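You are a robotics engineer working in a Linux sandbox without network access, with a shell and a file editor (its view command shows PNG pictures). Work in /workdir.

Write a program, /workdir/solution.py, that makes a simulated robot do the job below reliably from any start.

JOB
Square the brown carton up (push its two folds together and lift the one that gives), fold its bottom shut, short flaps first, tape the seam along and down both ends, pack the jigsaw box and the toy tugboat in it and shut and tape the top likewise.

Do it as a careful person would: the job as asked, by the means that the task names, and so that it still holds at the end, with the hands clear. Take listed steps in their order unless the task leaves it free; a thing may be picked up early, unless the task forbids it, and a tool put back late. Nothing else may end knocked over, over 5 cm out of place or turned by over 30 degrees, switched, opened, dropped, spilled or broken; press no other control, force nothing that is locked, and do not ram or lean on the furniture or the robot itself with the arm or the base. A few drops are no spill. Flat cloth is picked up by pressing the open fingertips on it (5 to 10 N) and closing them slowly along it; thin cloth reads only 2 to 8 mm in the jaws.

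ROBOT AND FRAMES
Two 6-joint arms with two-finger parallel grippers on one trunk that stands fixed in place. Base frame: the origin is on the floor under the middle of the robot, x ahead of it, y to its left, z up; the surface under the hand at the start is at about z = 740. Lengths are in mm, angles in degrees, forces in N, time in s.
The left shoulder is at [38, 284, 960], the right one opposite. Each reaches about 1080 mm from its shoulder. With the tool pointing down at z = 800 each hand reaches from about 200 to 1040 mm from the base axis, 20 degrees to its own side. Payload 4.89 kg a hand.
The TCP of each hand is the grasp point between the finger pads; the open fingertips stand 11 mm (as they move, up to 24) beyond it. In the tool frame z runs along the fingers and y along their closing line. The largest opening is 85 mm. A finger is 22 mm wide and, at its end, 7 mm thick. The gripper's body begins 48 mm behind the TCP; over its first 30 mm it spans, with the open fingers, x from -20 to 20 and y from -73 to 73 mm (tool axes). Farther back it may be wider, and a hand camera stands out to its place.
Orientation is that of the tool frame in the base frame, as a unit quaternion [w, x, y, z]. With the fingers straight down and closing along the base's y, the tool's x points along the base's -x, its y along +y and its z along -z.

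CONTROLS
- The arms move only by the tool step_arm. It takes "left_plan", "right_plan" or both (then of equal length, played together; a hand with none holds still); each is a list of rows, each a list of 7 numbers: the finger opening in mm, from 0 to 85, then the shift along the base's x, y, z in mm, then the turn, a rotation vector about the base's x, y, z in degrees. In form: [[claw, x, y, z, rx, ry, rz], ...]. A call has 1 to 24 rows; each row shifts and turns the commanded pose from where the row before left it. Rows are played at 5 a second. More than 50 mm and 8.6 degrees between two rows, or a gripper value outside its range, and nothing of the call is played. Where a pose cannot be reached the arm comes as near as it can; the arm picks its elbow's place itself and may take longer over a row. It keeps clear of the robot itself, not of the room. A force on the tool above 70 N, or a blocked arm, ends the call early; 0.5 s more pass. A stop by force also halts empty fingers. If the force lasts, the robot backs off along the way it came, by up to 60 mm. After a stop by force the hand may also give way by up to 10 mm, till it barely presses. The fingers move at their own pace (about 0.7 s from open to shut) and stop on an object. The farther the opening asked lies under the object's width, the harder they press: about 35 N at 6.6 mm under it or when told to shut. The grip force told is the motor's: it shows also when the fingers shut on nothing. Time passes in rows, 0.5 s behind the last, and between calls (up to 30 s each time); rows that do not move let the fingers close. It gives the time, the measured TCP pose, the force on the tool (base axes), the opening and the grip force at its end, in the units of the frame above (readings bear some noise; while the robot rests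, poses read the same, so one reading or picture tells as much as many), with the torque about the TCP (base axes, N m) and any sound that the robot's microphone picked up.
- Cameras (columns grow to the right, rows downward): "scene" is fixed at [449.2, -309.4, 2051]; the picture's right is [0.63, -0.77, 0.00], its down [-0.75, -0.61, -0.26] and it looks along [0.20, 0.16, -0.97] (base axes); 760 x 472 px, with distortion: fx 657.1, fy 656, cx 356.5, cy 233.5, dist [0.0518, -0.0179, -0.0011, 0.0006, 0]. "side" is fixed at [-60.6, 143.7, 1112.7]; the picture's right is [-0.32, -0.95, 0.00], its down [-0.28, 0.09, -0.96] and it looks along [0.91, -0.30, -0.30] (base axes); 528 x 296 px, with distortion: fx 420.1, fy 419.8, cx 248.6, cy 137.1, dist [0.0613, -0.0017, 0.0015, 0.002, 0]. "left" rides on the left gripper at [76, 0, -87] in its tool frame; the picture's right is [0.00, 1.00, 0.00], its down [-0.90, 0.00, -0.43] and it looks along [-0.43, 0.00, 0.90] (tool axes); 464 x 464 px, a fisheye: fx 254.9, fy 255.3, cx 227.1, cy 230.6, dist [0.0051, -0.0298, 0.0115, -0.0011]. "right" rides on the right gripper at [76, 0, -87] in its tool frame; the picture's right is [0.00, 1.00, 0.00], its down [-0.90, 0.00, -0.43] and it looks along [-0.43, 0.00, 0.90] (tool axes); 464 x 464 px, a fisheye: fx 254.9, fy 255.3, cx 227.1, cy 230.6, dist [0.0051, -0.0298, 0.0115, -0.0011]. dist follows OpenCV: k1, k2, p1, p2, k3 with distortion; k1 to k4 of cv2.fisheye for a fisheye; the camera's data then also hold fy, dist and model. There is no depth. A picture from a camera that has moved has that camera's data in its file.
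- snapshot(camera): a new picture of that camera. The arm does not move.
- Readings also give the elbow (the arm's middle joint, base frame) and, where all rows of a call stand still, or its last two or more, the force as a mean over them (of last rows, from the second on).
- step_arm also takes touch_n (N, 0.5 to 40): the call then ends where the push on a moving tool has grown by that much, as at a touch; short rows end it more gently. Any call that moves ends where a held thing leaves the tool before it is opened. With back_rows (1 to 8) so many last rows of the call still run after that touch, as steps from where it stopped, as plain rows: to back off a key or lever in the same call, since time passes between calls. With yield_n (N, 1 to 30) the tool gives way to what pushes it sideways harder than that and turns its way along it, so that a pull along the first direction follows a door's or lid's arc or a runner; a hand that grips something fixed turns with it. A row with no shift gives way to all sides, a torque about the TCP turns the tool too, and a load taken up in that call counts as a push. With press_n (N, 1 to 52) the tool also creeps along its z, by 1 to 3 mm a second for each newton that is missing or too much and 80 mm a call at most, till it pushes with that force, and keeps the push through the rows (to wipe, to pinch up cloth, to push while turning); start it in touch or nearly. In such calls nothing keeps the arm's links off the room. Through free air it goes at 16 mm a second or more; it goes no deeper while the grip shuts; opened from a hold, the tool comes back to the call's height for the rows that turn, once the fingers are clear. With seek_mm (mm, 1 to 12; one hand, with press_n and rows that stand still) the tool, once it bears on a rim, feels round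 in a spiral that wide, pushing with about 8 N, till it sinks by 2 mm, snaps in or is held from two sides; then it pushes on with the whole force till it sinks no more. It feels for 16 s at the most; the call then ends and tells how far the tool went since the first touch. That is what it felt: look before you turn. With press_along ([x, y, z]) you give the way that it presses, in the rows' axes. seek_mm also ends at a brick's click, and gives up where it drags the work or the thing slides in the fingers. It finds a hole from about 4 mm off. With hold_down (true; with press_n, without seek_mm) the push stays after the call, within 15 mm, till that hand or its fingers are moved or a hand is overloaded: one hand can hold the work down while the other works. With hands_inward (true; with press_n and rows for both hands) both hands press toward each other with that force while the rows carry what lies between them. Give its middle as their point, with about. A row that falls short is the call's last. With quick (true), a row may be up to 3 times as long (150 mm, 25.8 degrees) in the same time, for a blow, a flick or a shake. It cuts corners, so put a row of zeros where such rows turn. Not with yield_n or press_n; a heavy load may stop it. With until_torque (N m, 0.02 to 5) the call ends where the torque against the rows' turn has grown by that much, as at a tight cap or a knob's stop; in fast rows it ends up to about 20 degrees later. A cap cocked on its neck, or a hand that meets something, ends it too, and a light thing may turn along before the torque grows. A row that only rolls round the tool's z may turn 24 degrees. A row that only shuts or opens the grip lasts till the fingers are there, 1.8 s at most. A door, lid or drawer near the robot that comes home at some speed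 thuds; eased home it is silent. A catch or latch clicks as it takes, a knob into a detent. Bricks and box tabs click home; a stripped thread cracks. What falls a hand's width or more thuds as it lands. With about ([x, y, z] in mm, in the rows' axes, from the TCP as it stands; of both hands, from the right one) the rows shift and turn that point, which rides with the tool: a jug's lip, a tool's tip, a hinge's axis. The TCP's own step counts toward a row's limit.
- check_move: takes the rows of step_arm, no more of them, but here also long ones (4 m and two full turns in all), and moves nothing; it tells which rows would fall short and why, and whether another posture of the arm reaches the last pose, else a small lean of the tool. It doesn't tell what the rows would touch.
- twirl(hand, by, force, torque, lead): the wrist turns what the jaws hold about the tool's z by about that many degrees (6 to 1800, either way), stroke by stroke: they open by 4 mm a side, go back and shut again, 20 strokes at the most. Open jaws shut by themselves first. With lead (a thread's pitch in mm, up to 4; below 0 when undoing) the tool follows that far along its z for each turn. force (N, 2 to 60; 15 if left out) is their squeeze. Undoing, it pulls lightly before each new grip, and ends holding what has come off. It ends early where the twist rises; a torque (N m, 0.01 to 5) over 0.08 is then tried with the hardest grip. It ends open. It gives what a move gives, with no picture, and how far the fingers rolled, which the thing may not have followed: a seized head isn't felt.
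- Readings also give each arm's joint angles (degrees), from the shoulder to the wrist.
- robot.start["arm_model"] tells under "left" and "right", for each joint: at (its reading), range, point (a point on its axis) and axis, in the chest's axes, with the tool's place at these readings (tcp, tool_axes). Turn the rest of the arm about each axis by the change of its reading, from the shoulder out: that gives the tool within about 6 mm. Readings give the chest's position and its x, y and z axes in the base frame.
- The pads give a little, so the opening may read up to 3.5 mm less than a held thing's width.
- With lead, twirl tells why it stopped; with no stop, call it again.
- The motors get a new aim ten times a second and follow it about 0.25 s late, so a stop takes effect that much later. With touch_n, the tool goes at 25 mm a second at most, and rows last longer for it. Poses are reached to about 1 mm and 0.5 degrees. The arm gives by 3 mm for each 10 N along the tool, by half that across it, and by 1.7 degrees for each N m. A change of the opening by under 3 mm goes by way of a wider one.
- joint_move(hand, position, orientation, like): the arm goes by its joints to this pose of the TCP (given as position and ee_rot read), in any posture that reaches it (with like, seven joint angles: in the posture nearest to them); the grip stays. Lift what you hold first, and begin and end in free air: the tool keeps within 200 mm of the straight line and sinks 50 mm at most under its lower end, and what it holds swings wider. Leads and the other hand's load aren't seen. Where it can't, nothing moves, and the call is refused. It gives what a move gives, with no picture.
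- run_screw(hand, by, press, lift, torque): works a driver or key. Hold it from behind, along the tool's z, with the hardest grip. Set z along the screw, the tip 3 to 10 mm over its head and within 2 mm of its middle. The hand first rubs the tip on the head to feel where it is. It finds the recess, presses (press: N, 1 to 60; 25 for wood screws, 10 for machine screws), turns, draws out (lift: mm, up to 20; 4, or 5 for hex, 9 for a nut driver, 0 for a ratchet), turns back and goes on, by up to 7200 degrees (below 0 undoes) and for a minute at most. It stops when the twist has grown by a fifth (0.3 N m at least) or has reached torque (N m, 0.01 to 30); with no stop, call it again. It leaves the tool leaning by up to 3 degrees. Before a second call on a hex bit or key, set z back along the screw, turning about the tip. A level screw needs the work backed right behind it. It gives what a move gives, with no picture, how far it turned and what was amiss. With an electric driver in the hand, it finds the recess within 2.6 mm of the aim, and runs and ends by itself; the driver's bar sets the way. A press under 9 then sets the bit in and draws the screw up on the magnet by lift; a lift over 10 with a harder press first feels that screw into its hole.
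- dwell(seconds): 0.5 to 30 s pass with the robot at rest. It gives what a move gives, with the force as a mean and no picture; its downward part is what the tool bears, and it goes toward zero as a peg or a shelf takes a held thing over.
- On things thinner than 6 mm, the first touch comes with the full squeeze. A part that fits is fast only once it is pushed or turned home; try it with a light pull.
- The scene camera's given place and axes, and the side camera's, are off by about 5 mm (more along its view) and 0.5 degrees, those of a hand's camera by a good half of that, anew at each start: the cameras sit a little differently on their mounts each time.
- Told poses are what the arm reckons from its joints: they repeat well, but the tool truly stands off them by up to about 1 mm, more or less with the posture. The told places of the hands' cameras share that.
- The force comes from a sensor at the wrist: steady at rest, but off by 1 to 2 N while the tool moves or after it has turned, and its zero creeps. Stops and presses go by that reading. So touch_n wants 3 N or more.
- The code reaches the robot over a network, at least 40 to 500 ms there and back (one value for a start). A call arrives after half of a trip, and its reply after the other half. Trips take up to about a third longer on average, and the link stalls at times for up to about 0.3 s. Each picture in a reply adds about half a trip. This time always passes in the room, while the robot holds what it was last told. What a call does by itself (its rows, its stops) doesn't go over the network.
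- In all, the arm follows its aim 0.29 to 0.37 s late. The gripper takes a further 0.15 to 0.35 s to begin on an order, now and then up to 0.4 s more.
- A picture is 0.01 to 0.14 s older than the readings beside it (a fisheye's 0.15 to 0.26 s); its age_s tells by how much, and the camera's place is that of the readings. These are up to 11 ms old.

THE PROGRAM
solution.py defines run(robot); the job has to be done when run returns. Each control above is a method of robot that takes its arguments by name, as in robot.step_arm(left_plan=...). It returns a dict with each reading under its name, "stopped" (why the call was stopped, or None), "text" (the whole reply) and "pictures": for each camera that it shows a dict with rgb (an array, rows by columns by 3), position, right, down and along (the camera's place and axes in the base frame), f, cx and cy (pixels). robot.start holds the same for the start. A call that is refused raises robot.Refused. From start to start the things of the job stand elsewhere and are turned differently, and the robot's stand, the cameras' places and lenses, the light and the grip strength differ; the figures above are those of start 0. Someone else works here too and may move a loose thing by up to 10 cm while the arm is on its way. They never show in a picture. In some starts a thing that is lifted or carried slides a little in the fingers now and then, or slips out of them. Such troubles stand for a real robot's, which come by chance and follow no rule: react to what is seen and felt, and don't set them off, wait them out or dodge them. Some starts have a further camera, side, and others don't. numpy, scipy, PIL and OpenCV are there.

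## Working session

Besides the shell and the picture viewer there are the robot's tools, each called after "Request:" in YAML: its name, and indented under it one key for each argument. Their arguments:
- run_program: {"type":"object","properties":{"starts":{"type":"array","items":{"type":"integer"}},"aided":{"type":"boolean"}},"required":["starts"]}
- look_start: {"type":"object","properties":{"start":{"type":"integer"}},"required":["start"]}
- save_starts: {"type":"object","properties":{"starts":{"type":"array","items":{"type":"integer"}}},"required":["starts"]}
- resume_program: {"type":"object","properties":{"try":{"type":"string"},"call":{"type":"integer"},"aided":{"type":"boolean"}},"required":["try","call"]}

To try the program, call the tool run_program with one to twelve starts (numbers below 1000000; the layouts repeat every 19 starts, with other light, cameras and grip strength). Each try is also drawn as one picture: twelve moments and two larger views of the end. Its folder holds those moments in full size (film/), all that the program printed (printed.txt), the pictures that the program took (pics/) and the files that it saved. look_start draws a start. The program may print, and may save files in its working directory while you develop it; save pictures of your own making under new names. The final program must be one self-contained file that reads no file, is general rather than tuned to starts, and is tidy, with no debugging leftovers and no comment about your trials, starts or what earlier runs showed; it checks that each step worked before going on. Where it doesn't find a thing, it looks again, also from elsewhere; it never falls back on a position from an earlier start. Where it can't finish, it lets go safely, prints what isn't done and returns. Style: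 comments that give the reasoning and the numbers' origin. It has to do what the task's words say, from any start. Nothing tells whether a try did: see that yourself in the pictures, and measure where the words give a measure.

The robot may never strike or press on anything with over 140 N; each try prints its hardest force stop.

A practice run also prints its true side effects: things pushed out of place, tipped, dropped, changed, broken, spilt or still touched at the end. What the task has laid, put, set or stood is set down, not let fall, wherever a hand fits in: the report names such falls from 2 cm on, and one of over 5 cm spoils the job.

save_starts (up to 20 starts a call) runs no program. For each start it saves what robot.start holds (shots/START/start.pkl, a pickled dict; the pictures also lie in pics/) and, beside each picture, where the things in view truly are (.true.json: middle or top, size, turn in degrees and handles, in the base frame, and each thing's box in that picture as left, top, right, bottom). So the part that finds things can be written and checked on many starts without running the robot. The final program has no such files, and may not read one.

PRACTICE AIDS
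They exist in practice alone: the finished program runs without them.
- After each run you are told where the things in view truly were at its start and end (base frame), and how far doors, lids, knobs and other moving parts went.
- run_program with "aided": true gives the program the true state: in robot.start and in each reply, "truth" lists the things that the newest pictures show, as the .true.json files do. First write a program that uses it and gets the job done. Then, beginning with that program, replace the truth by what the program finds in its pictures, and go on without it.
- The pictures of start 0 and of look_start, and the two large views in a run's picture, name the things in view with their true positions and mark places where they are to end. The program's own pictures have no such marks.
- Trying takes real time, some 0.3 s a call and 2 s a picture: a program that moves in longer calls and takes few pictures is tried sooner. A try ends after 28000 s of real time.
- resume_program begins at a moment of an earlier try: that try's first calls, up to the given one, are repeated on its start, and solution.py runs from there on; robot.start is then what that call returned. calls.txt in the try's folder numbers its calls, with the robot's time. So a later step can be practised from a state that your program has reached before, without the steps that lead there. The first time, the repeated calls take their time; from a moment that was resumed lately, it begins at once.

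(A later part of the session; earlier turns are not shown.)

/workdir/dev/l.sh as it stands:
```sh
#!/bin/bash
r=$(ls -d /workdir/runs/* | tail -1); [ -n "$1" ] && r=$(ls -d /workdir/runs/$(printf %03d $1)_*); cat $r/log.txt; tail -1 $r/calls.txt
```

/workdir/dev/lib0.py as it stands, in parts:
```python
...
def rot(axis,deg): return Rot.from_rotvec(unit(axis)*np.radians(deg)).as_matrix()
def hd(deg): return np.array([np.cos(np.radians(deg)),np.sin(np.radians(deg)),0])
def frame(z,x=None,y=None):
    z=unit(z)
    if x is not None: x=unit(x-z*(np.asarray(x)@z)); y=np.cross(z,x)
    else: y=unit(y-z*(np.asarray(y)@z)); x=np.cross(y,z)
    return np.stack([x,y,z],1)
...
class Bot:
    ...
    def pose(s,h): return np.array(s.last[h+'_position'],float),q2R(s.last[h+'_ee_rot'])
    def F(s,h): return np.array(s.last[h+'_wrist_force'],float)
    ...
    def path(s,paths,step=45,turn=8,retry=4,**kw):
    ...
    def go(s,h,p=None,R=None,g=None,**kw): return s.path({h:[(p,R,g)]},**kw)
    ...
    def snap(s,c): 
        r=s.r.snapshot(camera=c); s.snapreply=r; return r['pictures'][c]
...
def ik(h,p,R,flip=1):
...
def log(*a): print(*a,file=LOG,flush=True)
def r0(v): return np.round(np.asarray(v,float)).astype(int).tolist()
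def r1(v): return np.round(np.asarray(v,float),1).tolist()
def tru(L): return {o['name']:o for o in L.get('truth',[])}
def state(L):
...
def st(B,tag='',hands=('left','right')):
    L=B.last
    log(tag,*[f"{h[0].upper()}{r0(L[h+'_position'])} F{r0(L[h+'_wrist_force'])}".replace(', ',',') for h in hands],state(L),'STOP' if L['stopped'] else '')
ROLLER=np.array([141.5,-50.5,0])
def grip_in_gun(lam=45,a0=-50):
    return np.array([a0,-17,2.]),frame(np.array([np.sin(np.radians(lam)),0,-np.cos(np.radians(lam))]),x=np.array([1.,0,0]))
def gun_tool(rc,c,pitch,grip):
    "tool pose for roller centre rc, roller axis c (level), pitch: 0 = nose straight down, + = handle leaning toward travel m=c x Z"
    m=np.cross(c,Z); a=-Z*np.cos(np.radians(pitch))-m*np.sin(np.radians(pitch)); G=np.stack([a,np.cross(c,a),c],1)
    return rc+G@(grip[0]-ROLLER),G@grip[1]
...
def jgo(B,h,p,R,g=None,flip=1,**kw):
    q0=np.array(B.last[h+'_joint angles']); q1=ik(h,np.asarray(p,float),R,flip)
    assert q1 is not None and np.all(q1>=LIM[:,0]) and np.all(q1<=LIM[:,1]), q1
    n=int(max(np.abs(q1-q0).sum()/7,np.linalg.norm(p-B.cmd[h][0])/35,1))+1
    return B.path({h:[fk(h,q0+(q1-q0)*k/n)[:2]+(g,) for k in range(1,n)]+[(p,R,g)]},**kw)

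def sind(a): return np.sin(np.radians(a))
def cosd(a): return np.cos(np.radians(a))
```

```bash
cd /workdir/dev; ./l.sh; ./v.py H=400 left scene
```

```text
[ 640.5 -117.   927. ]
[-3, 16, 0, 98, 112, 65, -94]
[19, 27, 0, 85, 120, 66, -69]
pre L[640,-4,991] F[-2,2,2] R[642,-229,991] F[0,-1,0] C[640,-194,871] y1 t90 Kt=1 W=88 Lb=79 Rb=81  
a=10 L[641,-26,990] F[-2,8,3] R[642,-208,990] F[0,-7,0] C[641,-194,871] y1 t90 Kb=9 Kt=1 W=89 Fb=8 Lb=79 Rb=81  
a=30 L[641,-33,989] F[-5,33,9] R[642,-201,989] F[0,-31,6] C[641,-193,871] y0 t90 Kb=18 Kt=1 W=90 Fb=16 Lb=80 Rb=81  
   !! stops so far: 1, the hardest at 70 N | stopped in row 5 (left hand): the force on the tool passed its limit at 70 N (the readings are from after the stop)
a=50 L[643,-35,989] F[-3,11,6] R[644,-201,989] F[0,-9,4] C[643,-194,871] y0 t90 Kb=19 W=90 Fb=18 Ft=1 Lb=81 Rb=82  STOP
   !! stops so far: 2, the hardest at 77 N | stopped in row 8 (left hand): the force on the tool passed its limit at 77 N (the readings are from after the stop)
a=85 L[644,-36,987] F[-4,11,7] R[646,-200,988] F[-2,-8,5] C[646,-194,871] y-1 t90 Kb=21 W=90 Fb=20 Ft=1 Lb=82 Rb=82  STOP
   !! stops so far: 3, the hardest at 79 N | stopped in row 7 (left hand): the force on the tool passed its limit at 79 N (the readings are from after the stop)
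a=75 L[646,-38,986] F[2,10,6] R[648,-197,986] F[-2,-7,6] C[647,-195,871] y-1 t90 Kb=24 W=90 Fb=24 Ft=1 Lb=83 Rb=83  STOP
   !! stops so far: 3, the hardest at 79 N | stopped in row 1 (right hand): the held thing left the tool
   !! stops so far: 3, the hardest at 79 N
a=60 L[641,-61,970] F[-1,8,5] R[641,-172,970] F[-1,-6,4] C[640,-194,871] y0 t90 Kb=59 Kt=1 W=89 Fb=61 Lb=88 Rb=88  
a=45 L[641,-54,978] F[-1,6,3] R[641,-179,978] F[-1,-3,2] C[640,-194,871] y0 t90 Kb=46 W=89 Fb=48 Ft=1 Lb=87 Rb=87  
a=30 L[640,-45,984] F[-2,3,3] R[641,-189,984] F[0,-1,0] C[640,-194,871] y0 t90 Kb=33 W=89 Fb=34 Ft=1 Lb=86 Rb=86  
again L[640,-70,952] F[-4,7,26] R[641,-164,954] F[-3,-5,35] C[641,-192,871] y0 t90 Kb=90 Kt=2 W=90 Fb=90 Ft=-1 Lb=90 Rb=90  
dwell L[641,-70,952] F[-4,6,26] R[641,-164,954] F[-3,-5,35] C[641,-192,871] y0 t90 Kb=90 Kt=2 W=90 Fb=90 Ft=-1 Lb=90 Rb=90  
a=85 L[641,-70,953] F[0,4,11] R[641,-164,955] F[-2,-4,16] C[641,-191,871] y0 t90 Kb=90 Kt=2 W=90 Fb=90 Ft=-1 Lb=90 Rb=90  
a=75 L[640,-68,959] F[-2,3,6] R[641,-165,958] F[2,-1,5] C[641,-192,871] y0 t90 Kb=81 Kt=2 W=90 Fb=84 Ft=-1 Lb=89 Rb=89  
   !! stops so far: 3, the hardest at 79 N | stopped in row 4 (left hand): the held thing left the tool
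   !! stops so far: 3, the hardest at 79 N
a=60 L[639,-63,967] F[-2,3,3] R[641,-171,968] F[0,-2,1] C[641,-193,871] y0 t90 Kb=64 Kt=2 W=90 Fb=63 Lb=88 Rb=88  
a=45 L[639,-55,976] F[-1,3,2] R[641,-180,976] F[0,-1,0] C[641,-193,871] y0 t90 Kb=53 Kt=2 W=90 Fb=53 Lb=87 Rb=87  
a=30 L[639,-45,983] F[-2,3,2] R[641,-189,984] F[0,-1,0] C[641,-193,871] y0 t90 Kb=53 Kt=2 W=90 Fb=53 Lb=87 Rb=87  
85 230.8 s step_arm
/workdir/runs/023_start2
```

```bash
cd /workdir/dev
cat e4.py; ls ../runs/00[2-9]*/pics ../runs/01[0-3]*/pics | grep -v json | tr '\n' ' ' | cut -c1-1800; ls ../pics
```

```text
def run(robot):
    B=Bot(robot); g=tru(B.last)['red tape gun']; G=rot(Z,g['yaw']); grip=grip_in_gun()
    p=np.array(g['centre'])+G@grip[0]; R=G@grip[1]
    B.path({'right':[(p-R[:,2]*90,R,55)]}); B.go('right',p,step=15); B.go('right',g=0)
    B.go('right',p+Z*150,step=15); log(tru(B.last).get('red tape gun'))
    c=hd(-70); m=np.cross(c,Z); S=np.array([800,-170,752+12.])
    RL=frame(-Z+hd(-15)*.8,x=hd(-15)); jgo(B,'left',np.array([610,-90,900]),RL,85); B.go('left',[610,-90,785]); B.go('left',[610,-90,750],touch_n=20,step=5)
    q,Q=gun_tool(S+Z*60,c,30,grip); log(ik('right',q,Q)); jgo(B,'right',q+Z*80,Q); B.go('right',q)
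    B.last=robot.dwell(seconds=.5); F0=B.F('right'); T0=np.array(B.last['right_wrist_torque'])
    def rep(t): 
        F=B.F('right')-F0; log(t,'roller',r0(B.pose('right')[0]-q+S+Z*60),'Fm,c,z',r1([F@m,F@c,F[2]]),'Tc',round((B.last['right_wrist_torque']-T0)@c,2),'gap',B.last['right_finger_gap'],gunstate(B.last,c),state(B.last))
    rep('air')
    B.go('right',q-Z*80,touch_n=8,step=5); rep('touch'); B.snap('left'); B.snap('right')
    B.go('right',B.cmd['right'][0]-Z*3); rep('press')
    for k in range(6):
        B.go('right',B.cmd['right'][0]+m*(8 if k<3 else 25),step=6); rep('pull')
    B.snap('left'); B.snap('right');B.snap('scene')
    for k in range(3):
        B.go('right',B.cmd['right'][0]+m*8+Z*10,step=6); rep('lift')
    B.snap('left'); B.snap('right');B.snap('scene'); log(list(tru(B.last)))
../runs/002_start2/pics: 000_left.png 000_right.png 000_scene.png 000_side.png  ../runs/003_start2/pics: 000_left.png 000_right.png 000_scene.png 000_side.png 002_right.png 004_right.png 006_right.png 009_right.png 011_right.png  ../runs/004_start2/pics: 000_left.png 000_right.png 000_scene.png 000_side.png 009_scene.png 010_side.png 013_scene.png 014_side.png 015_left.png 016_right.png 023_scene.png 024_side.png  ../runs/005_start2/pics: 000_left.png 000_right.png 000_scene.png 000_side.png 024_left.png 025_right.png 033_scene.png 034_side.png  ../runs/006_start2/pics: 000_left.png 000_right.png 000_scene.png 000_side.png 018_left.png 019_right.png 038_left.png 039_right.png  ../runs/007_start2/pics: 000_left.png 000_right.png 000_scene.png 000_side.png  ../runs/008_start2/pics: 000_left.png 000_right.png 000_scene.png 000_side.png 018_left.png 019_right.png 031_left.png 032_right.png 046_side.png  ../runs/009_start2/pics: 067_side.png 068_scene.png  ../runs/010_start2/pics: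 000_left.png 000_right.png 000_scene.png 000_side.png 002_right.png 006_right.png 011_right.png 015_left.png 017_left.png 021_left.png 025_left.png  ../runs/011_start2/pics: 000_left.png 000_right.png 000_scene.png 000_side.png 011_scene.png 014_left.png 015_right.png 025_left.png 026_right.png 027_scene.png 031_left.png 032_right.png 033_scene.png  ../runs/012_start2/pics: 000_left.png 000_right.png 000_scene.png 000_side.png 020_left.png 021_right.png 030_left.png 031_right.png 032_scene.png 036_left.png 037_right.png 038_scene.png  ../runs/013_start2/pics: 028_left.png 030_left.png 042_left.png 045_left.png 057_left.png 059_left.png 070_left.png 072_left.png 
a.png
m0.png
m12.png
m18.png
m6.png
```

```bash
cd /workdir/dev; ./v.py 10 H=464 left:0,1,2 right:0,1,2
```

```text
/workdir/runs/010_start2
```

View /workdir/pics/a.png

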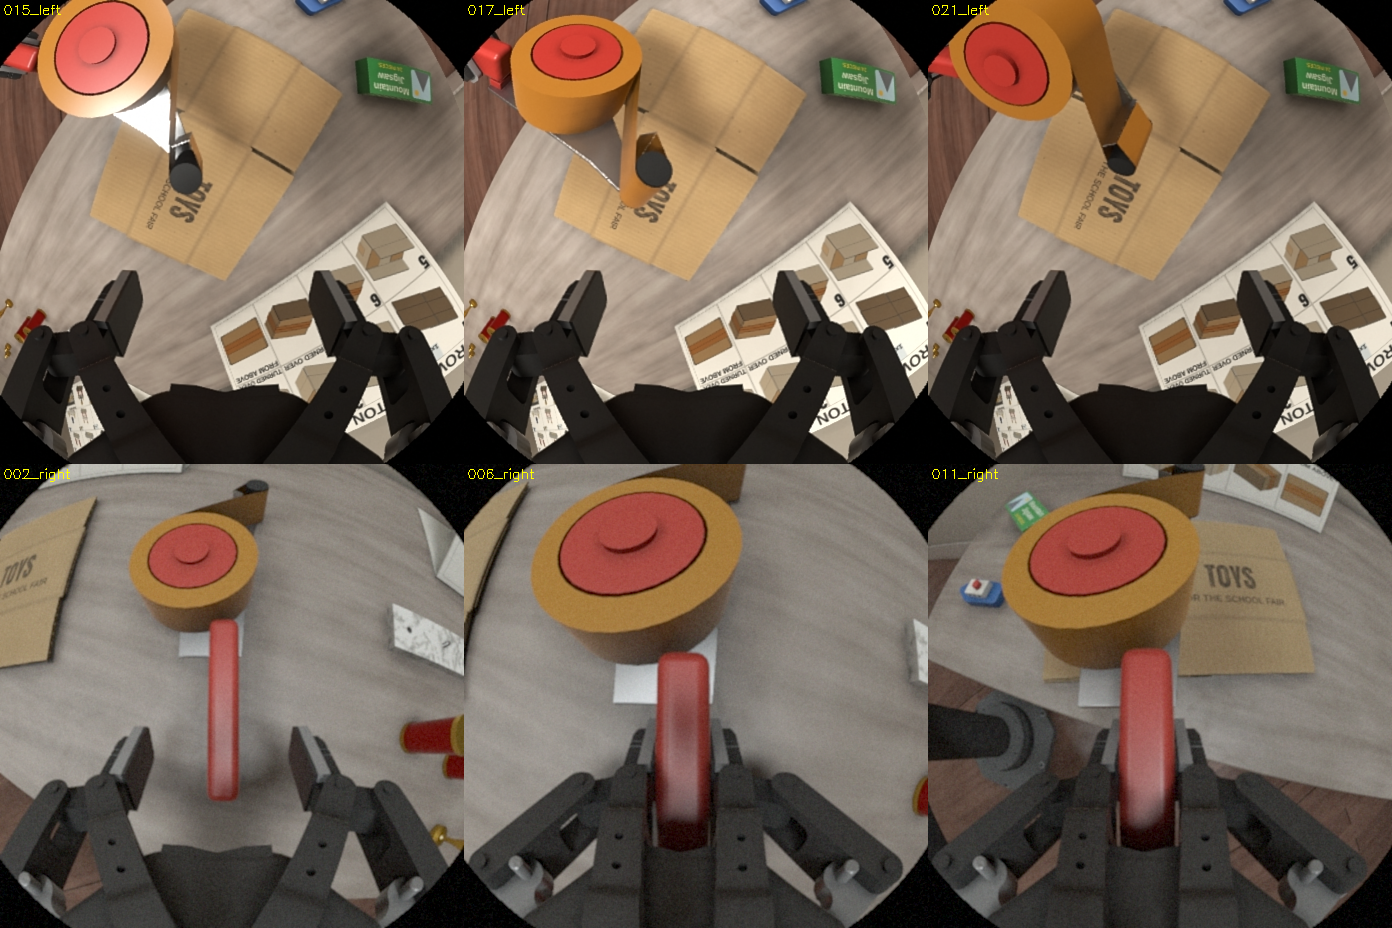

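```bash
cd /workdir/dev; cat > e14.py <<'E'
def run(robot):
    B=Bot(robot); B.gap={'left':25,'right':25}
    M=np.array([641,-116,931.]); u=hd(0); v=hd(90); g=tru(B.last)['red tape gun']; G=rot(Z,g['yaw']); grip=grip_in_gun()
    B.path({'left':[(B.cmd['left'][0]+v*40+Z*100,None,85)],'right':[(B.cmd['right'][0]-v*60+Z*60,None,55)]})
    p=np.array(g['centre'])+G@grip[0]; R=G@grip[1]
    jgo(B,'right',p+Z*200-R[:,2]*60,R,55)
    B.path({'right':[(p-R[:,2]*90,R,55)]}); B.go('right',p,step=15); B.go('right',g=0)
    B.go('right',p+Z*250,step=25); st(B,'gun')
    RL=frame(-Z+u*np.tan(np.radians(20)),x=-u); pl=M-u*85-RL[:,2]*11+Z*4
    jgo(B,'left',pl+Z*90,RL,85); B.last=robot.dwell(seconds=.5); FL=B.F('left')
    for z in (40,25,15,8,4,0,-4,-8):
        B.go('left',pl+Z*z,step=8); st(B,f'z{z} {r0(B.F("left")-FL)}',[])
    B.snap('left')
    c=-v; m=-u; S=M+u*(113.5+12)-Z*45
    q,Q=gun_tool(S+u*25,c,-5,grip); log(r0(ik('right',q,Q))); jgo(B,'right',q+Z*110,Q); B.go('right',q)
    B.last=robot.dwell(seconds=.5); F0=B.F('right'); st(B,'ready'); B.snap('scene'); B.snap('right')
E
cat lib0.py e14.py > ../solution.py
```

```text
(no output)
```

Request:
resume_program:
  try: "023_start2"
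  call: 85
  aided: true

```text
start 2: the program crashed; ended at 231 s after 0 calls; force stops 3, the hardest at 79 N; side effects: none; picture: runs/024_start2/film.png
truly, at the start (base frame, mm): brown carton middle [639.0, -128.0, 742.0], turned -29.0 degrees; jigsaw box middle [569.0, 128.0, 760.0], turned -85.0 degrees; brown carton inside top [615.0, -171.0, 818.0], turned -29.0 degrees; toy tugboat middle [438.0, 15.0, 763.0], turned 132.0 degrees; brown carton back bottom flap middle [724.0, -283.0, 751.0], turned to 0.0 degrees (shut 90.0, open 0.0); brown carton left top flap middle [651.0, -32.0, 748.0], turned to 0.0 degrees (shut 90.0, open 0.0); brown carton front bottom flap middle [593.0, -210.0, 742.0], turned to 0.0 degrees (shut 90.0, open 0.0); brown carton back wall middle [770.0, -200.0, 751.0], turned to 178.0 degrees (shut 90.0, open 0.0); brown carton front top flap middle [684.0, -46.0, 742.0], turned to 0.0 degrees (shut 90.0, open 0.0); brown carton left bottom flap middle [564.0, -190.0, 748.0], turned to 0.0 degrees (shut 90.0, open 0.0); brown carton left wall middle [608.0, -111.0, 748.0], turned to 2.0 degrees (shut 90.0, open 0.0); red tape gun middle [961.0, -420.0, 769.0], turned 59.0 degrees; brown carton back top flap middle [815.0, -118.0, 751.0], turned to 0.0 degrees (shut 90.0, open 0.0)
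truly, at the end (base frame, mm): brown carton middle [641.0, -193.0, 871.0], turned 0.0 degrees; jigsaw box middle [569.0, 128.0, 760.0], turned -85.0 degrees; brown carton inside top [641.0, -116.0, 921.0], turned 0.0 degrees; toy tugboat middle [438.0, 15.0, 763.0], turned 132.0 degrees; brown carton back bottom flap middle [642.0, -69.0, 950.0], turned to 53.1 degrees (shut 90.0, open 0.0); brown carton front bottom flap middle [641.0, -162.0, 950.0], turned to 53.1 degrees (shut 90.0, open 0.0); brown carton back wall middle [642.0, -39.0, 871.0], turned to 90.4 degrees (shut 90.0, open 0.0); brown carton left bottom flap middle [568.0, -116.0, 925.0], turned to 87.4 degrees (shut 90.0, open 0.0); brown carton right bottom flap middle [715.0, -116.0, 925.0], turned to 87.4 degrees (shut 90.0, open 0.0); brown carton left wall middle [530.0, -116.0, 871.0], turned to 89.6 degrees (shut 90.0, open 0.0); brown carton right wall middle [753.0, -115.0, 871.0], turned to 89.6 degrees (shut 90.0, open 0.0); brown carton front top flap middle [641.0, -193.0, 778.0], turned to -0.4 degrees (shut 90.0, open 0.0); brown carton back top flap middle [642.0, -40.0, 778.0], turned to 1.6 degrees (shut 90.0, open 0.0); brown carton left top flap middle [530.0, -116.0, 782.0], turned to 0.0 degrees (shut 90.0, open 0.0); brown carton right top flap middle [753.0, -116.0, 782.0], turned to -0.0 degrees (shut 90.0, open 0.0); leaflet middle [986.0, 53.0, 873.0], turned -48.0 degrees
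truly, parts that move: brown carton back bottom flap turns from 90 (shut) to 0 (open) degrees: 0 at the start, 0 to 90.3 on the way, 53.1 at the end; brown carton left top flap turns from 90 (shut) to 0 (open) degrees: 0 at the start, 0 to 0 on the way, 0 at the end; brown carton front bottom flap turns from 90 (shut) to 0 (open) degrees: 0 at the start, 0 to 90.3 on the way, 53.1 at the end; brown carton back wall turns from 90 (shut) to 0 (open) degrees: 178 at the start, 90.1 to 178 on the way, 90.4 at the end; brown carton front top flap turns from 90 (shut) to 0 (open) degrees: 0 at the start, -1.2 to 1.3 on the way, -0.4 at the end; brown carton left bottom flap turns from 90 (shut) to 0 (open) degrees: 0 at the start, 0 to 90.1 on the way, 87.4 at the end; brown carton left wall turns from 90 (shut) to 0 (open) degrees: 2 at the start, 2 to 89.9 on the way, 89.6 at the end; brown carton back top flap turns from 90 (shut) to 0 (open) degrees: 0 at the start, -0.1 to 2.5 on the way, 1.6 at the end
Traceback (most recent call last):
  File "solution.py", line 138, in run
    M=np.array([641,-116,931.]); u=hd(0); v=hd(90); g=tru(B.last)['red tape gun']; G=rot(Z,g['yaw']); grip=grip_in_gun()
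                                                      ~~~~~~~~~~~^^^^^^^^^^^^^^^^
KeyError: 'red tape gun'
```

```bash
cd /workdir/dev; ./l.sh; ./v.py H=400 left right scene
```

```text
85 230.8 s step_arm
/workdir/runs/024_start2
```

View /workdir/pics/a.png

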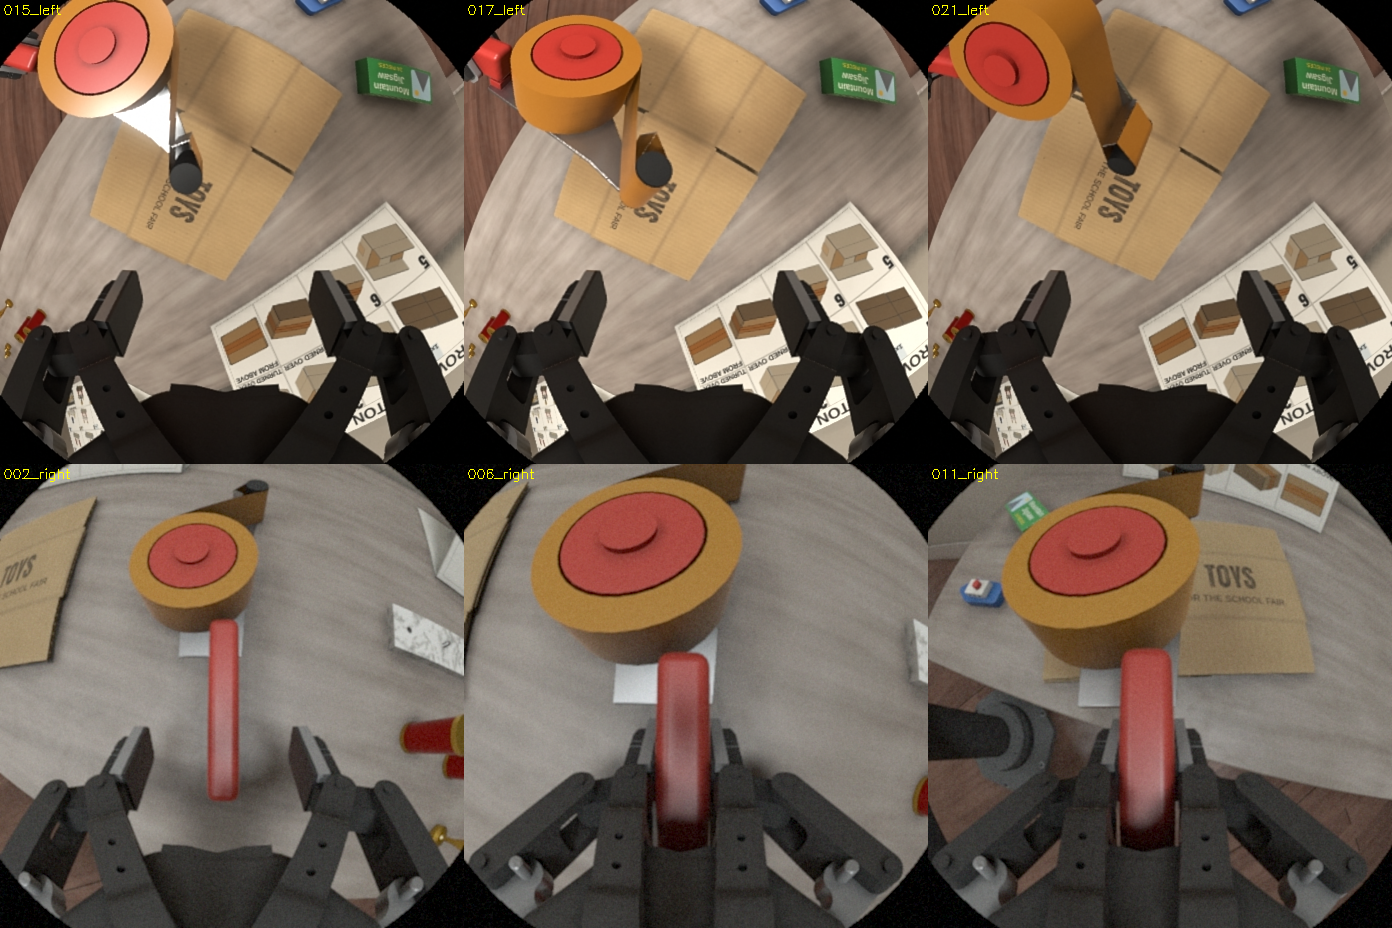

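```bash
cd /workdir/dev; sed -i "s/g=tru(B.last)\['red tape gun'\]/g=dict(centre=[961,-420,769.],yaw=59)/" e14.py; cat lib0.py e14.py > ../solution.py
```

```text
(no output)
```

Request:
resume_program:
  try: "023_start2"
  call: 85
  aided: true

```text
start 2: the program ran to its end; ended at 282 s after 25 calls; force stops 0; side effects: toy carton back bottom is still touched; toy carton front bottom is still touched; tape gun is still touched; picture: runs/025_start2/film.png
truly, at the start (base frame, mm): brown carton middle [639.0, -128.0, 742.0], turned -29.0 degrees; jigsaw box middle [569.0, 128.0, 760.0], turned -85.0 degrees; brown carton inside top [615.0, -171.0, 818.0], turned -29.0 degrees; toy tugboat middle [438.0, 15.0, 763.0], turned 132.0 degrees; brown carton back bottom flap middle [724.0, -283.0, 751.0], turned to 0.0 degrees (shut 90.0, open 0.0); brown carton left top flap middle [651.0, -32.0, 748.0], turned to 0.0 degrees (shut 90.0, open 0.0); brown carton front bottom flap middle [593.0, -210.0, 742.0], turned to 0.0 degrees (shut 90.0, open 0.0); brown carton back wall middle [770.0, -200.0, 751.0], turned to 178.0 degrees (shut 90.0, open 0.0); brown carton front top flap middle [684.0, -46.0, 742.0], turned to 0.0 degrees (shut 90.0, open 0.0); brown carton left bottom flap middle [564.0, -190.0, 748.0], turned to 0.0 degrees (shut 90.0, open 0.0); brown carton left wall middle [608.0, -111.0, 748.0], turned to 2.0 degrees (shut 90.0, open 0.0); red tape gun middle [961.0, -420.0, 769.0], turned 59.0 degrees; brown carton back top flap middle [815.0, -118.0, 751.0], turned to 0.0 degrees (shut 90.0, open 0.0)
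truly, at the end (base frame, mm): brown carton middle [641.0, -193.0, 871.0], turned 0.0 degrees; jigsaw box middle [569.0, 128.0, 760.0], turned -85.0 degrees; brown carton inside top [641.0, -116.0, 921.0], turned 0.0 degrees; toy tugboat middle [438.0, 15.0, 763.0], turned 132.0 degrees; brown carton left bottom flap middle [568.0, -116.0, 924.0], turned to 89.3 degrees (shut 90.0, open 0.0); brown carton left wall middle [530.0, -116.0, 871.0], turned to 89.6 degrees (shut 90.0, open 0.0); red tape gun middle [854.0, -117.0, 1021.0], turned 176.0 degrees; brown carton front bottom flap middle [641.0, -155.0, 931.0], turned to 83.8 degrees (shut 90.0, open 0.0); brown carton back bottom flap middle [642.0, -77.0, 931.0], turned to 83.4 degrees (shut 90.0, open 0.0); brown carton back wall middle [642.0, -39.0, 871.0], turned to 90.4 degrees (shut 90.0, open 0.0); brown carton right bottom flap middle [715.0, -115.0, 924.0], turned to 89.3 degrees (shut 90.0, open 0.0); brown carton left top flap middle [530.0, -116.0, 781.0], turned to 0.0 degrees (shut 90.0, open 0.0); brown carton back top flap middle [642.0, -40.0, 778.0], turned to 1.4 degrees (shut 90.0, open 0.0); brown carton front top flap middle [641.0, -193.0, 778.0], turned to -0.2 degrees (shut 90.0, open 0.0); brown carton right wall middle [753.0, -115.0, 871.0], turned to 89.6 degrees (shut 90.0, open 0.0); brown carton right top flap middle [753.0, -116.0, 782.0], turned to -0.0 degrees (shut 90.0, open 0.0)
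truly, parts that move: brown carton back bottom flap turns from 90 (shut) to 0 (open) degrees: 0 at the start, 0 to 83.4 on the way, 83.4 at the end; brown carton left top flap turns from 90 (shut) to 0 (open) degrees: 0 at the start, 0 to 0 on the way, 0 at the end; brown carton front bottom flap turns from 90 (shut) to 0 (open) degrees: 0 at the start, 0 to 83.8 on the way, 83.8 at the end; brown carton back wall turns from 90 (shut) to 0 (open) degrees: 178 at the start, 90.3 to 178 on the way, 90.4 at the end; brown carton front top flap turns from 90 (shut) to 0 (open) degrees: 0 at the start, -0.4 to 0 on the way, -0.2 at the end; brown carton left bottom flap turns from 90 (shut) to 0 (open) degrees: 0 at the start, 0 to 89.3 on the way, 89.3 at the end; brown carton left wall turns from 90 (shut) to 0 (open) degrees: 2 at the start, 2 to 89.7 on the way, 89.6 at the end; brown carton back top flap turns from 90 (shut) to 0 (open) degrees: 0 at the start, 0 to 1.6 on the way, 1.4 at the end
```

```bash
cd /workdir/dev; ./l.sh; ./v.py H=360 left right scene
```

```text
   !! stops so far: 3, the hardest at 79 N
gun L[640,-5,1084] F[-1,3,2] R[950,-471,1021] F[2,-10,-6] C[641,-193,871] y0 t90 Kb=53 Kt=2 W=90 Fb=53 Lb=87 Rb=87  
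z40 [0, 0, 0] C[641,-193,871] y0 t90 Kb=53 Kt=2 W=90 Fb=53 Lb=87 Rb=87  
z25 [0, 0, 0] C[641,-193,871] y0 t90 Kb=53 Kt=2 W=90 Fb=53 Lb=87 Rb=87  
z15 [0, 1, 4] C[641,-193,871] y0 t90 Kb=56 Kt=2 W=90 Fb=57 Lb=88 Rb=88  
z8 [0, 0, 6] C[641,-193,871] y0 t90 Kb=64 Kt=1 W=90 Fb=64 Lb=88 Rb=88  
z4 [1, 0, 8] C[641,-193,871] y0 t90 Kb=68 Kt=1 W=90 Fb=68 Lb=88 Rb=88  
z0 [1, 0, 8] C[641,-193,871] y0 t90 Kb=73 Kt=1 W=90 Fb=74 Lb=89 Rb=89  
z-4 [2, 0, 10] C[641,-193,872] y0 t90 Kb=78 Kt=1 W=90 Fb=78 Lb=89 Rb=89  
z-8 [1, 0, 10] C[641,-193,871] y0 t90 Kb=83 Kt=1 W=90 Fb=83 Lb=89 Rb=89  
[0, 46, 0, 45, 85, 45, -90]
ready L[553,-115,944] F[1,-2,8] R[841,-118,1073] F[-1,-1,-5] C[641,-193,871] y0 t90 Kb=83 Kt=1 W=90 Fb=84 Lb=89 Rb=89  
110 282.2 s snapshot
/workdir/runs/025_start2
```

```bash
cd /workdir/dev; cat > e15.py <<'E'
def run(robot):
    B=Bot(robot); B.gap={'left':85,'right':0}
    M=np.array([641,-116,930.]); u=hd(0); v=hd(90); grip=grip_in_gun(); c=-v
    F0=B.F('right'); FL=np.array([0,-2,-2.])
    B.go('left',B.cmd['left'][0]-Z*12,step=4); st(B,'hold')
    def rep(t):
        p,R=B.pose('right'); G=R@grip[1].T; rc=p+G@(ROLLER-grip[0])-M
        log(t,'roller',r1(rc),'F',r1(B.F('right')-F0),'L',r0(B.F('left')-FL),state(B.last))
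    def gun(x,z,pitch=-5,**kw): return B.go('right',*gun_tool(M+u*x+Z*z,c,pitch,grip),**kw)
    gun(110,-45,step=4,touch_n=5); rep('touch')
    p,R=B.pose('right'); x0=(p+R@grip[1].T@(ROLLER-grip[0])-M)[0]
    gun(x0-5,-45,step=3); rep('press'); B.snap('right')
    for z in(-35,-25,-12,0): gun(x0-5,z,step=4); rep('up')
    B.snap('right'); B.snap('left')
    for a in (30,60,90): gun(x0-12+9*cosd(a),9*sind(a),step=3); rep('edge')
    for x in (100,80,50,20): gun(x,9,step=5); rep('top')
    B.snap('right'); B.snap('left'); B.snap('scene'); B.snap('side'); log(list(tru(B.last)))
E
cat lib0.py e15.py > ../solution.py
```

```text
(no output)
```

Request:
resume_program:
  try: "025_start2"
  call: 110
  aided: true

```text
start 2: the program ran to its end; ended at 305 s after 21 calls; force stops 0; side effects: toy carton back bottom is still touched; toy carton front bottom is still touched; tape gun is still touched; picture: runs/026_start2/film.png
truly, at the start (base frame, mm): brown carton middle [639.0, -128.0, 742.0], turned -29.0 degrees; jigsaw box middle [569.0, 128.0, 760.0], turned -85.0 degrees; brown carton inside top [615.0, -171.0, 818.0], turned -29.0 degrees; toy tugboat middle [438.0, 15.0, 763.0], turned 132.0 degrees; brown carton back bottom flap middle [724.0, -283.0, 751.0], turned to 0.0 degrees (shut 90.0, open 0.0); brown carton left top flap middle [651.0, -32.0, 748.0], turned to 0.0 degrees (shut 90.0, open 0.0); brown carton front bottom flap middle [593.0, -210.0, 742.0], turned to 0.0 degrees (shut 90.0, open 0.0); brown carton back wall middle [770.0, -200.0, 751.0], turned to 178.0 degrees (shut 90.0, open 0.0); brown carton front top flap middle [684.0, -46.0, 742.0], turned to 0.0 degrees (shut 90.0, open 0.0); brown carton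 left bottom flap middle [564.0, -190.0, 748.0], turned to 0.0 degrees (shut 90.0, open 0.0); brown carton left wall middle [608.0, -111.0, 748.0], turned to 2.0 degrees (shut 90.0, open 0.0); red tape gun middle [961.0, -420.0, 769.0], turned 59.0 degrees; brown carton back top flap middle [815.0, -118.0, 751.0], turned to 0.0 degrees (shut 90.0, open 0.0)
truly, at the end (base frame, mm): brown carton middle [617.0, -211.0, 871.0], turned -10.0 degrees; jigsaw box middle [569.0, 128.0, 760.0], turned -85.0 degrees; brown carton inside top [631.0, -136.0, 921.0], turned -10.0 degrees; toy tugboat middle [438.0, 15.0, 763.0], turned 132.0 degrees; brown carton left bottom flap middle [555.0, -121.0, 923.0], turned to 89.6 degrees (shut 90.0, open 0.0); brown carton left wall middle [517.0, -116.0, 871.0], turned to 92.4 degrees (shut 90.0, open 0.0); red tape gun middle [747.0, -120.0, 1083.0], turned -24.0 degrees; brown carton back bottom flap middle [631.0, -97.0, 930.0], turned to 85.4 degrees (shut 90.0, open 0.0); brown carton front bottom flap middle [624.0, -174.0, 930.0], turned to 85.3 degrees (shut 90.0, open 0.0); brown carton back wall middle [637.0, -59.0, 871.0], turned to 87.6 degrees (shut 90.0, open 0.0); brown carton right bottom flap middle [700.0, -150.0, 923.0], turned to 89.6 degrees (shut 90.0, open 0.0); brown carton left top flap middle [517.0, -116.0, 781.0], turned to 0.0 degrees (shut 90.0, open 0.0); brown carton back top flap middle [637.0, -59.0, 778.0], turned to 0.2 degrees (shut 90.0, open 0.0); brown carton front top flap middle [617.0, -210.0, 778.0], turned to 1.7 degrees (shut 90.0, open 0.0); brown carton right wall middle [737.0, -154.0, 871.0], turned to 92.4 degrees (shut 90.0, open 0.0); leaflet middle [986.0, 53.0, 873.0], turned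 -48.0 degrees
truly, parts that move: brown carton back bottom flap turns from 90 (shut) to 0 (open) degrees: 0 at the start, 0 to 90.3 on the way, 85.4 at the end; brown carton left top flap turns from 90 (shut) to 0 (open) degrees: 0 at the start, 0 to 0 on the way, 0 at the end; brown carton front bottom flap turns from 90 (shut) to 0 (open) degrees: 0 at the start, 0 to 90.3 on the way, 85.3 at the end; brown carton back wall turns from 90 (shut) to 0 (open) degrees: 178 at the start, 87.6 to 178 on the way, 87.6 at the end; brown carton front top flap turns from 90 (shut) to 0 (open) degrees: 0 at the start, -0.4 to 1.7 on the way, 1.7 at the end; brown carton left bottom flap turns from 90 (shut) to 0 (open) degrees: 0 at the start, 0 to 90 on the way, 89.6 at the end; brown carton left wall turns from 90 (shut) to 0 (open) degrees: 2 at the start, 2 to 92.4 on the way, 92.4 at the end; brown carton back top flap turns from 90 (shut) to 0 (open) degrees: 0 at the start, 0 to 1.6 on the way, 0.2 at the end
```

```bash
cd /workdir/dev; ./l.sh; ./v.py H=400 left right scene side
```

```text
   !! stops so far: 3, the hardest at 79 N
hold L[553,-116,939] F[0,0,22] R[841,-118,1073] F[0,-2,-4] C[641,-193,871] y0 t90 Kb=90 Kt=1 W=90 Fb=90 Lb=90 Rb=90  
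   !! heard: rip | stops so far: 3, the hardest at 79 N
touch roller [124.7, -1.0, -45.0] F [2.4, 1.4, 0.2] L [-1, 2, 8] C[641,-193,872] y0 t90 Kb=85 Kt=1 W=90 Fb=84 Lb=89 Rb=89 
   !! stops so far: 3, the hardest at 79 N
press roller [124.0, 0.8, -45.1] F [5.8, 1.6, -0.1] L [-3, 1, 8] C[640,-193,872] y0 t90 Kb=85 Kt=1 W=90 Fb=84 Lb=89 Rb=89 
   !! heard: rip | stops so far: 3, the hardest at 79 N
up roller [123.4, 0.9, -36.0] F [5.5, 1.4, -0.9] L [-4, 1, 9] C[640,-193,872] y0 t90 Kb=85 Kt=1 W=90 Fb=84 Lb=89 Rb=89 
   !! stops so far: 3, the hardest at 79 N
up roller [123.1, 0.5, -26.1] F [5.0, 1.6, -1.0] L [-5, 1, 9] C[640,-193,872] y0 t90 Kb=85 Kt=1 W=90 Fb=84 Lb=89 Rb=89 
   !! heard: rip | stops so far: 3, the hardest at 79 N
up roller [123.0, 0.6, -13.1] F [4.9, 1.6, -0.6] L [-4, 1, 9] C[640,-193,872] y0 t90 Kb=85 Kt=1 W=90 Fb=84 Lb=89 Rb=89 
   !! stops so far: 3, the hardest at 79 N
up roller [122.2, 1.2, 0.3] F [4.4, 1.3, 2.0] L [-2, 0, 8] C[641,-193,872] y0 t90 Kb=85 Kt=1 W=90 Fb=84 Lb=89 Rb=89 
edge roller [118.0, 0.9, 4.1] F [1.7, 1.6, 0.9] L [0, 0, 9] C[641,-193,871] y0 t90 Kb=85 Kt=1 W=90 Fb=84 Lb=89 Rb=89 
edge roller [117.3, 1.0, 6.6] F [2.6, 1.7, -0.5] L [-3, 1, 9] C[641,-193,872] y0 t90 Kb=84 Kt=1 W=90 Fb=84 Lb=89 Rb=89 
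edge roller [115.7, -0.1, 7.7] F [5.0, 1.2, -0.3] L [-5, 1, 9] C[640,-194,872] y0 t90 Kb=84 Kt=1 W=90 Fb=84 Lb=89 Rb=89 
top roller [108.4, 2.0, 9.0] F [9.4, 2.4, 3.8] L [-5, 0, 9] C[639,-195,873] y-1 t90 Kb=85 Kt=1 W=90 Fb=84 Lb=89 Rb=89 
top roller [89.6, 3.0, 10.0] F [9.7, 3.3, 5.4] L [-5, -1, 8] C[634,-200,871] y-3 t90 Kb=85 Kt=1 W=91 Fb=84 Lb=90 Rb=89 
top roller [60.9, 3.5, 11.2] F [9.6, 3.7, 8.9] L [-5, -1, 8] C[632,-203,871] y-4 t90 Kb=84 W=92 Fb=84 Ft=1 Lb=90 Rb=90 
top roller [27.8, 0.3, 9.6] F [7.8, 1.8, 3.9] L [-5, 0, 8] C[617,-211,871] y-10 t90 Kb=85 W=92 Fb=85 Ft=2 Lb=90 Rb=90 
['brown carton', 'jigsaw box', 'brown carton inside', 'toy tugboat', 'brown carton left bottom flap', 'brown carton left wall', 'red tape gun', 'brown carton back bottom flap', 'brown carton front bottom flap', 'brown carton back wall', 'brown carton right bottom flap', 'brown carton left top flap', 'brown carton back top flap', 'brown carton front top flap', 'brown carton right wall', 'brown carton right top flap']
131 304.6 s snapshot
/workdir/runs/026_start2
```

View /workdir/pics/a.png

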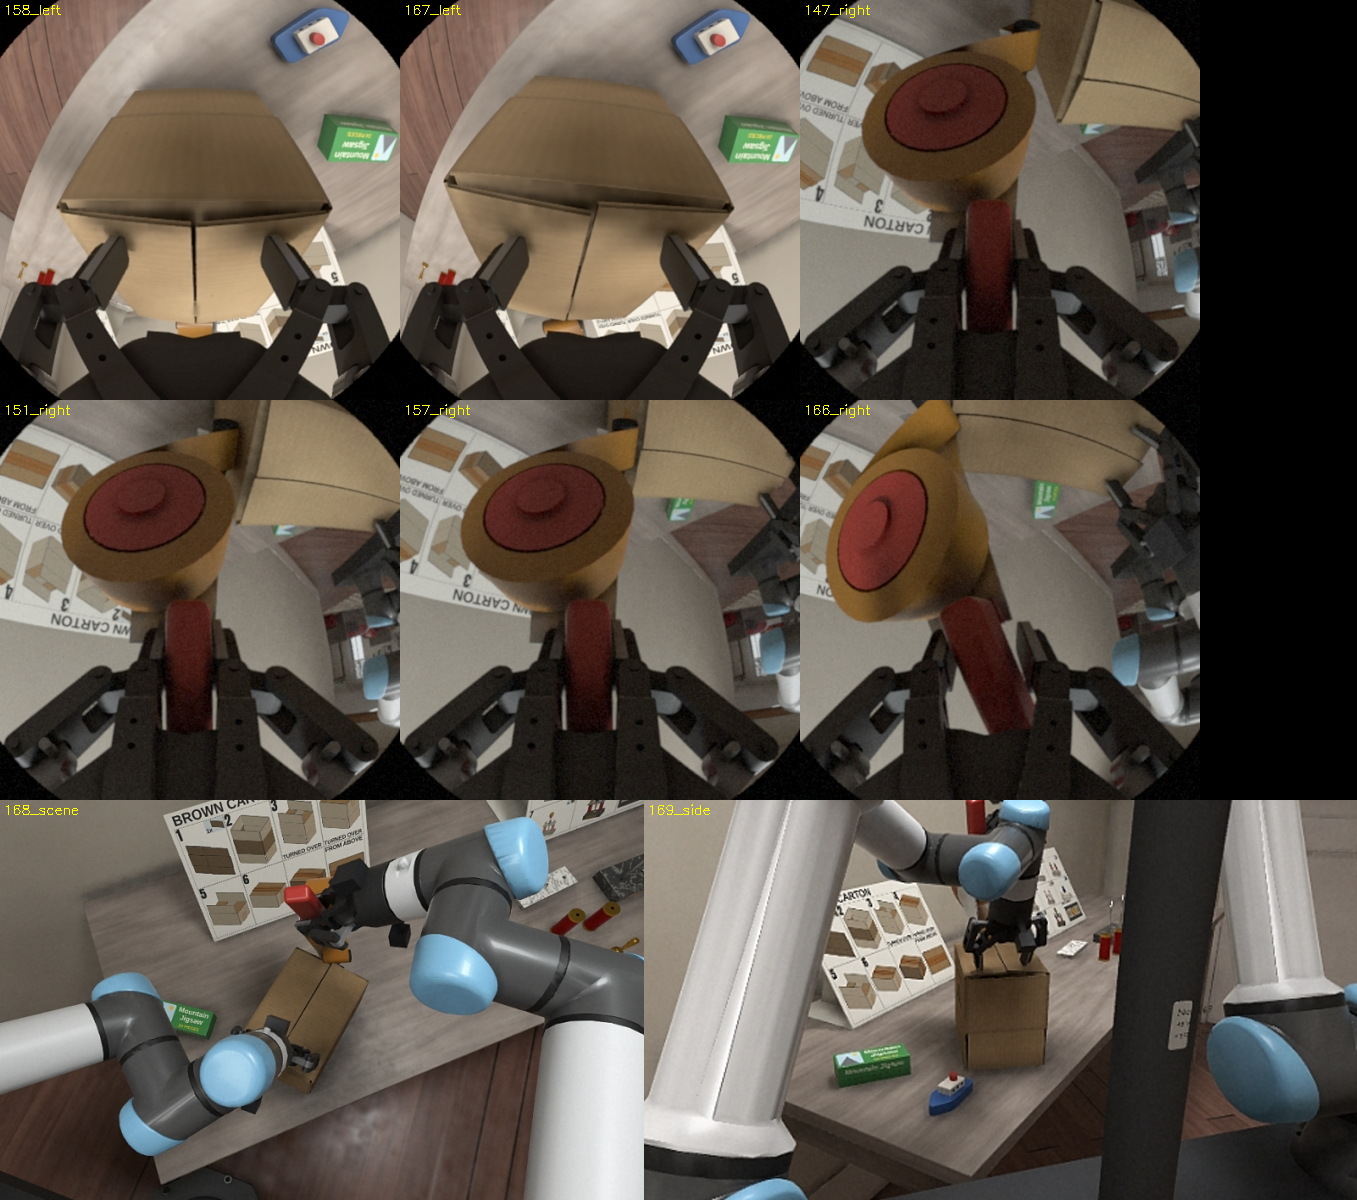

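```bash
cd /workdir/dev
./v.py H=420 right:1,2,3@130,0,400,160 left:0,1@130,300,330,420 scene@300,120,480,280; grep -n "rip" -B0 ../runs/026_start2/*.txt | head
```

```text
/workdir/runs/026_start2
../runs/026_start2/log.txt:3:   !! heard: rip | stops so far: 3, the hardest at 79 N
--
../runs/026_start2/log.txt:7:   !! heard: rip | stops so far: 3, the hardest at 79 N
--
../runs/026_start2/log.txt:11:   !! heard: rip | stops so far: 3, the hardest at 79 N
```

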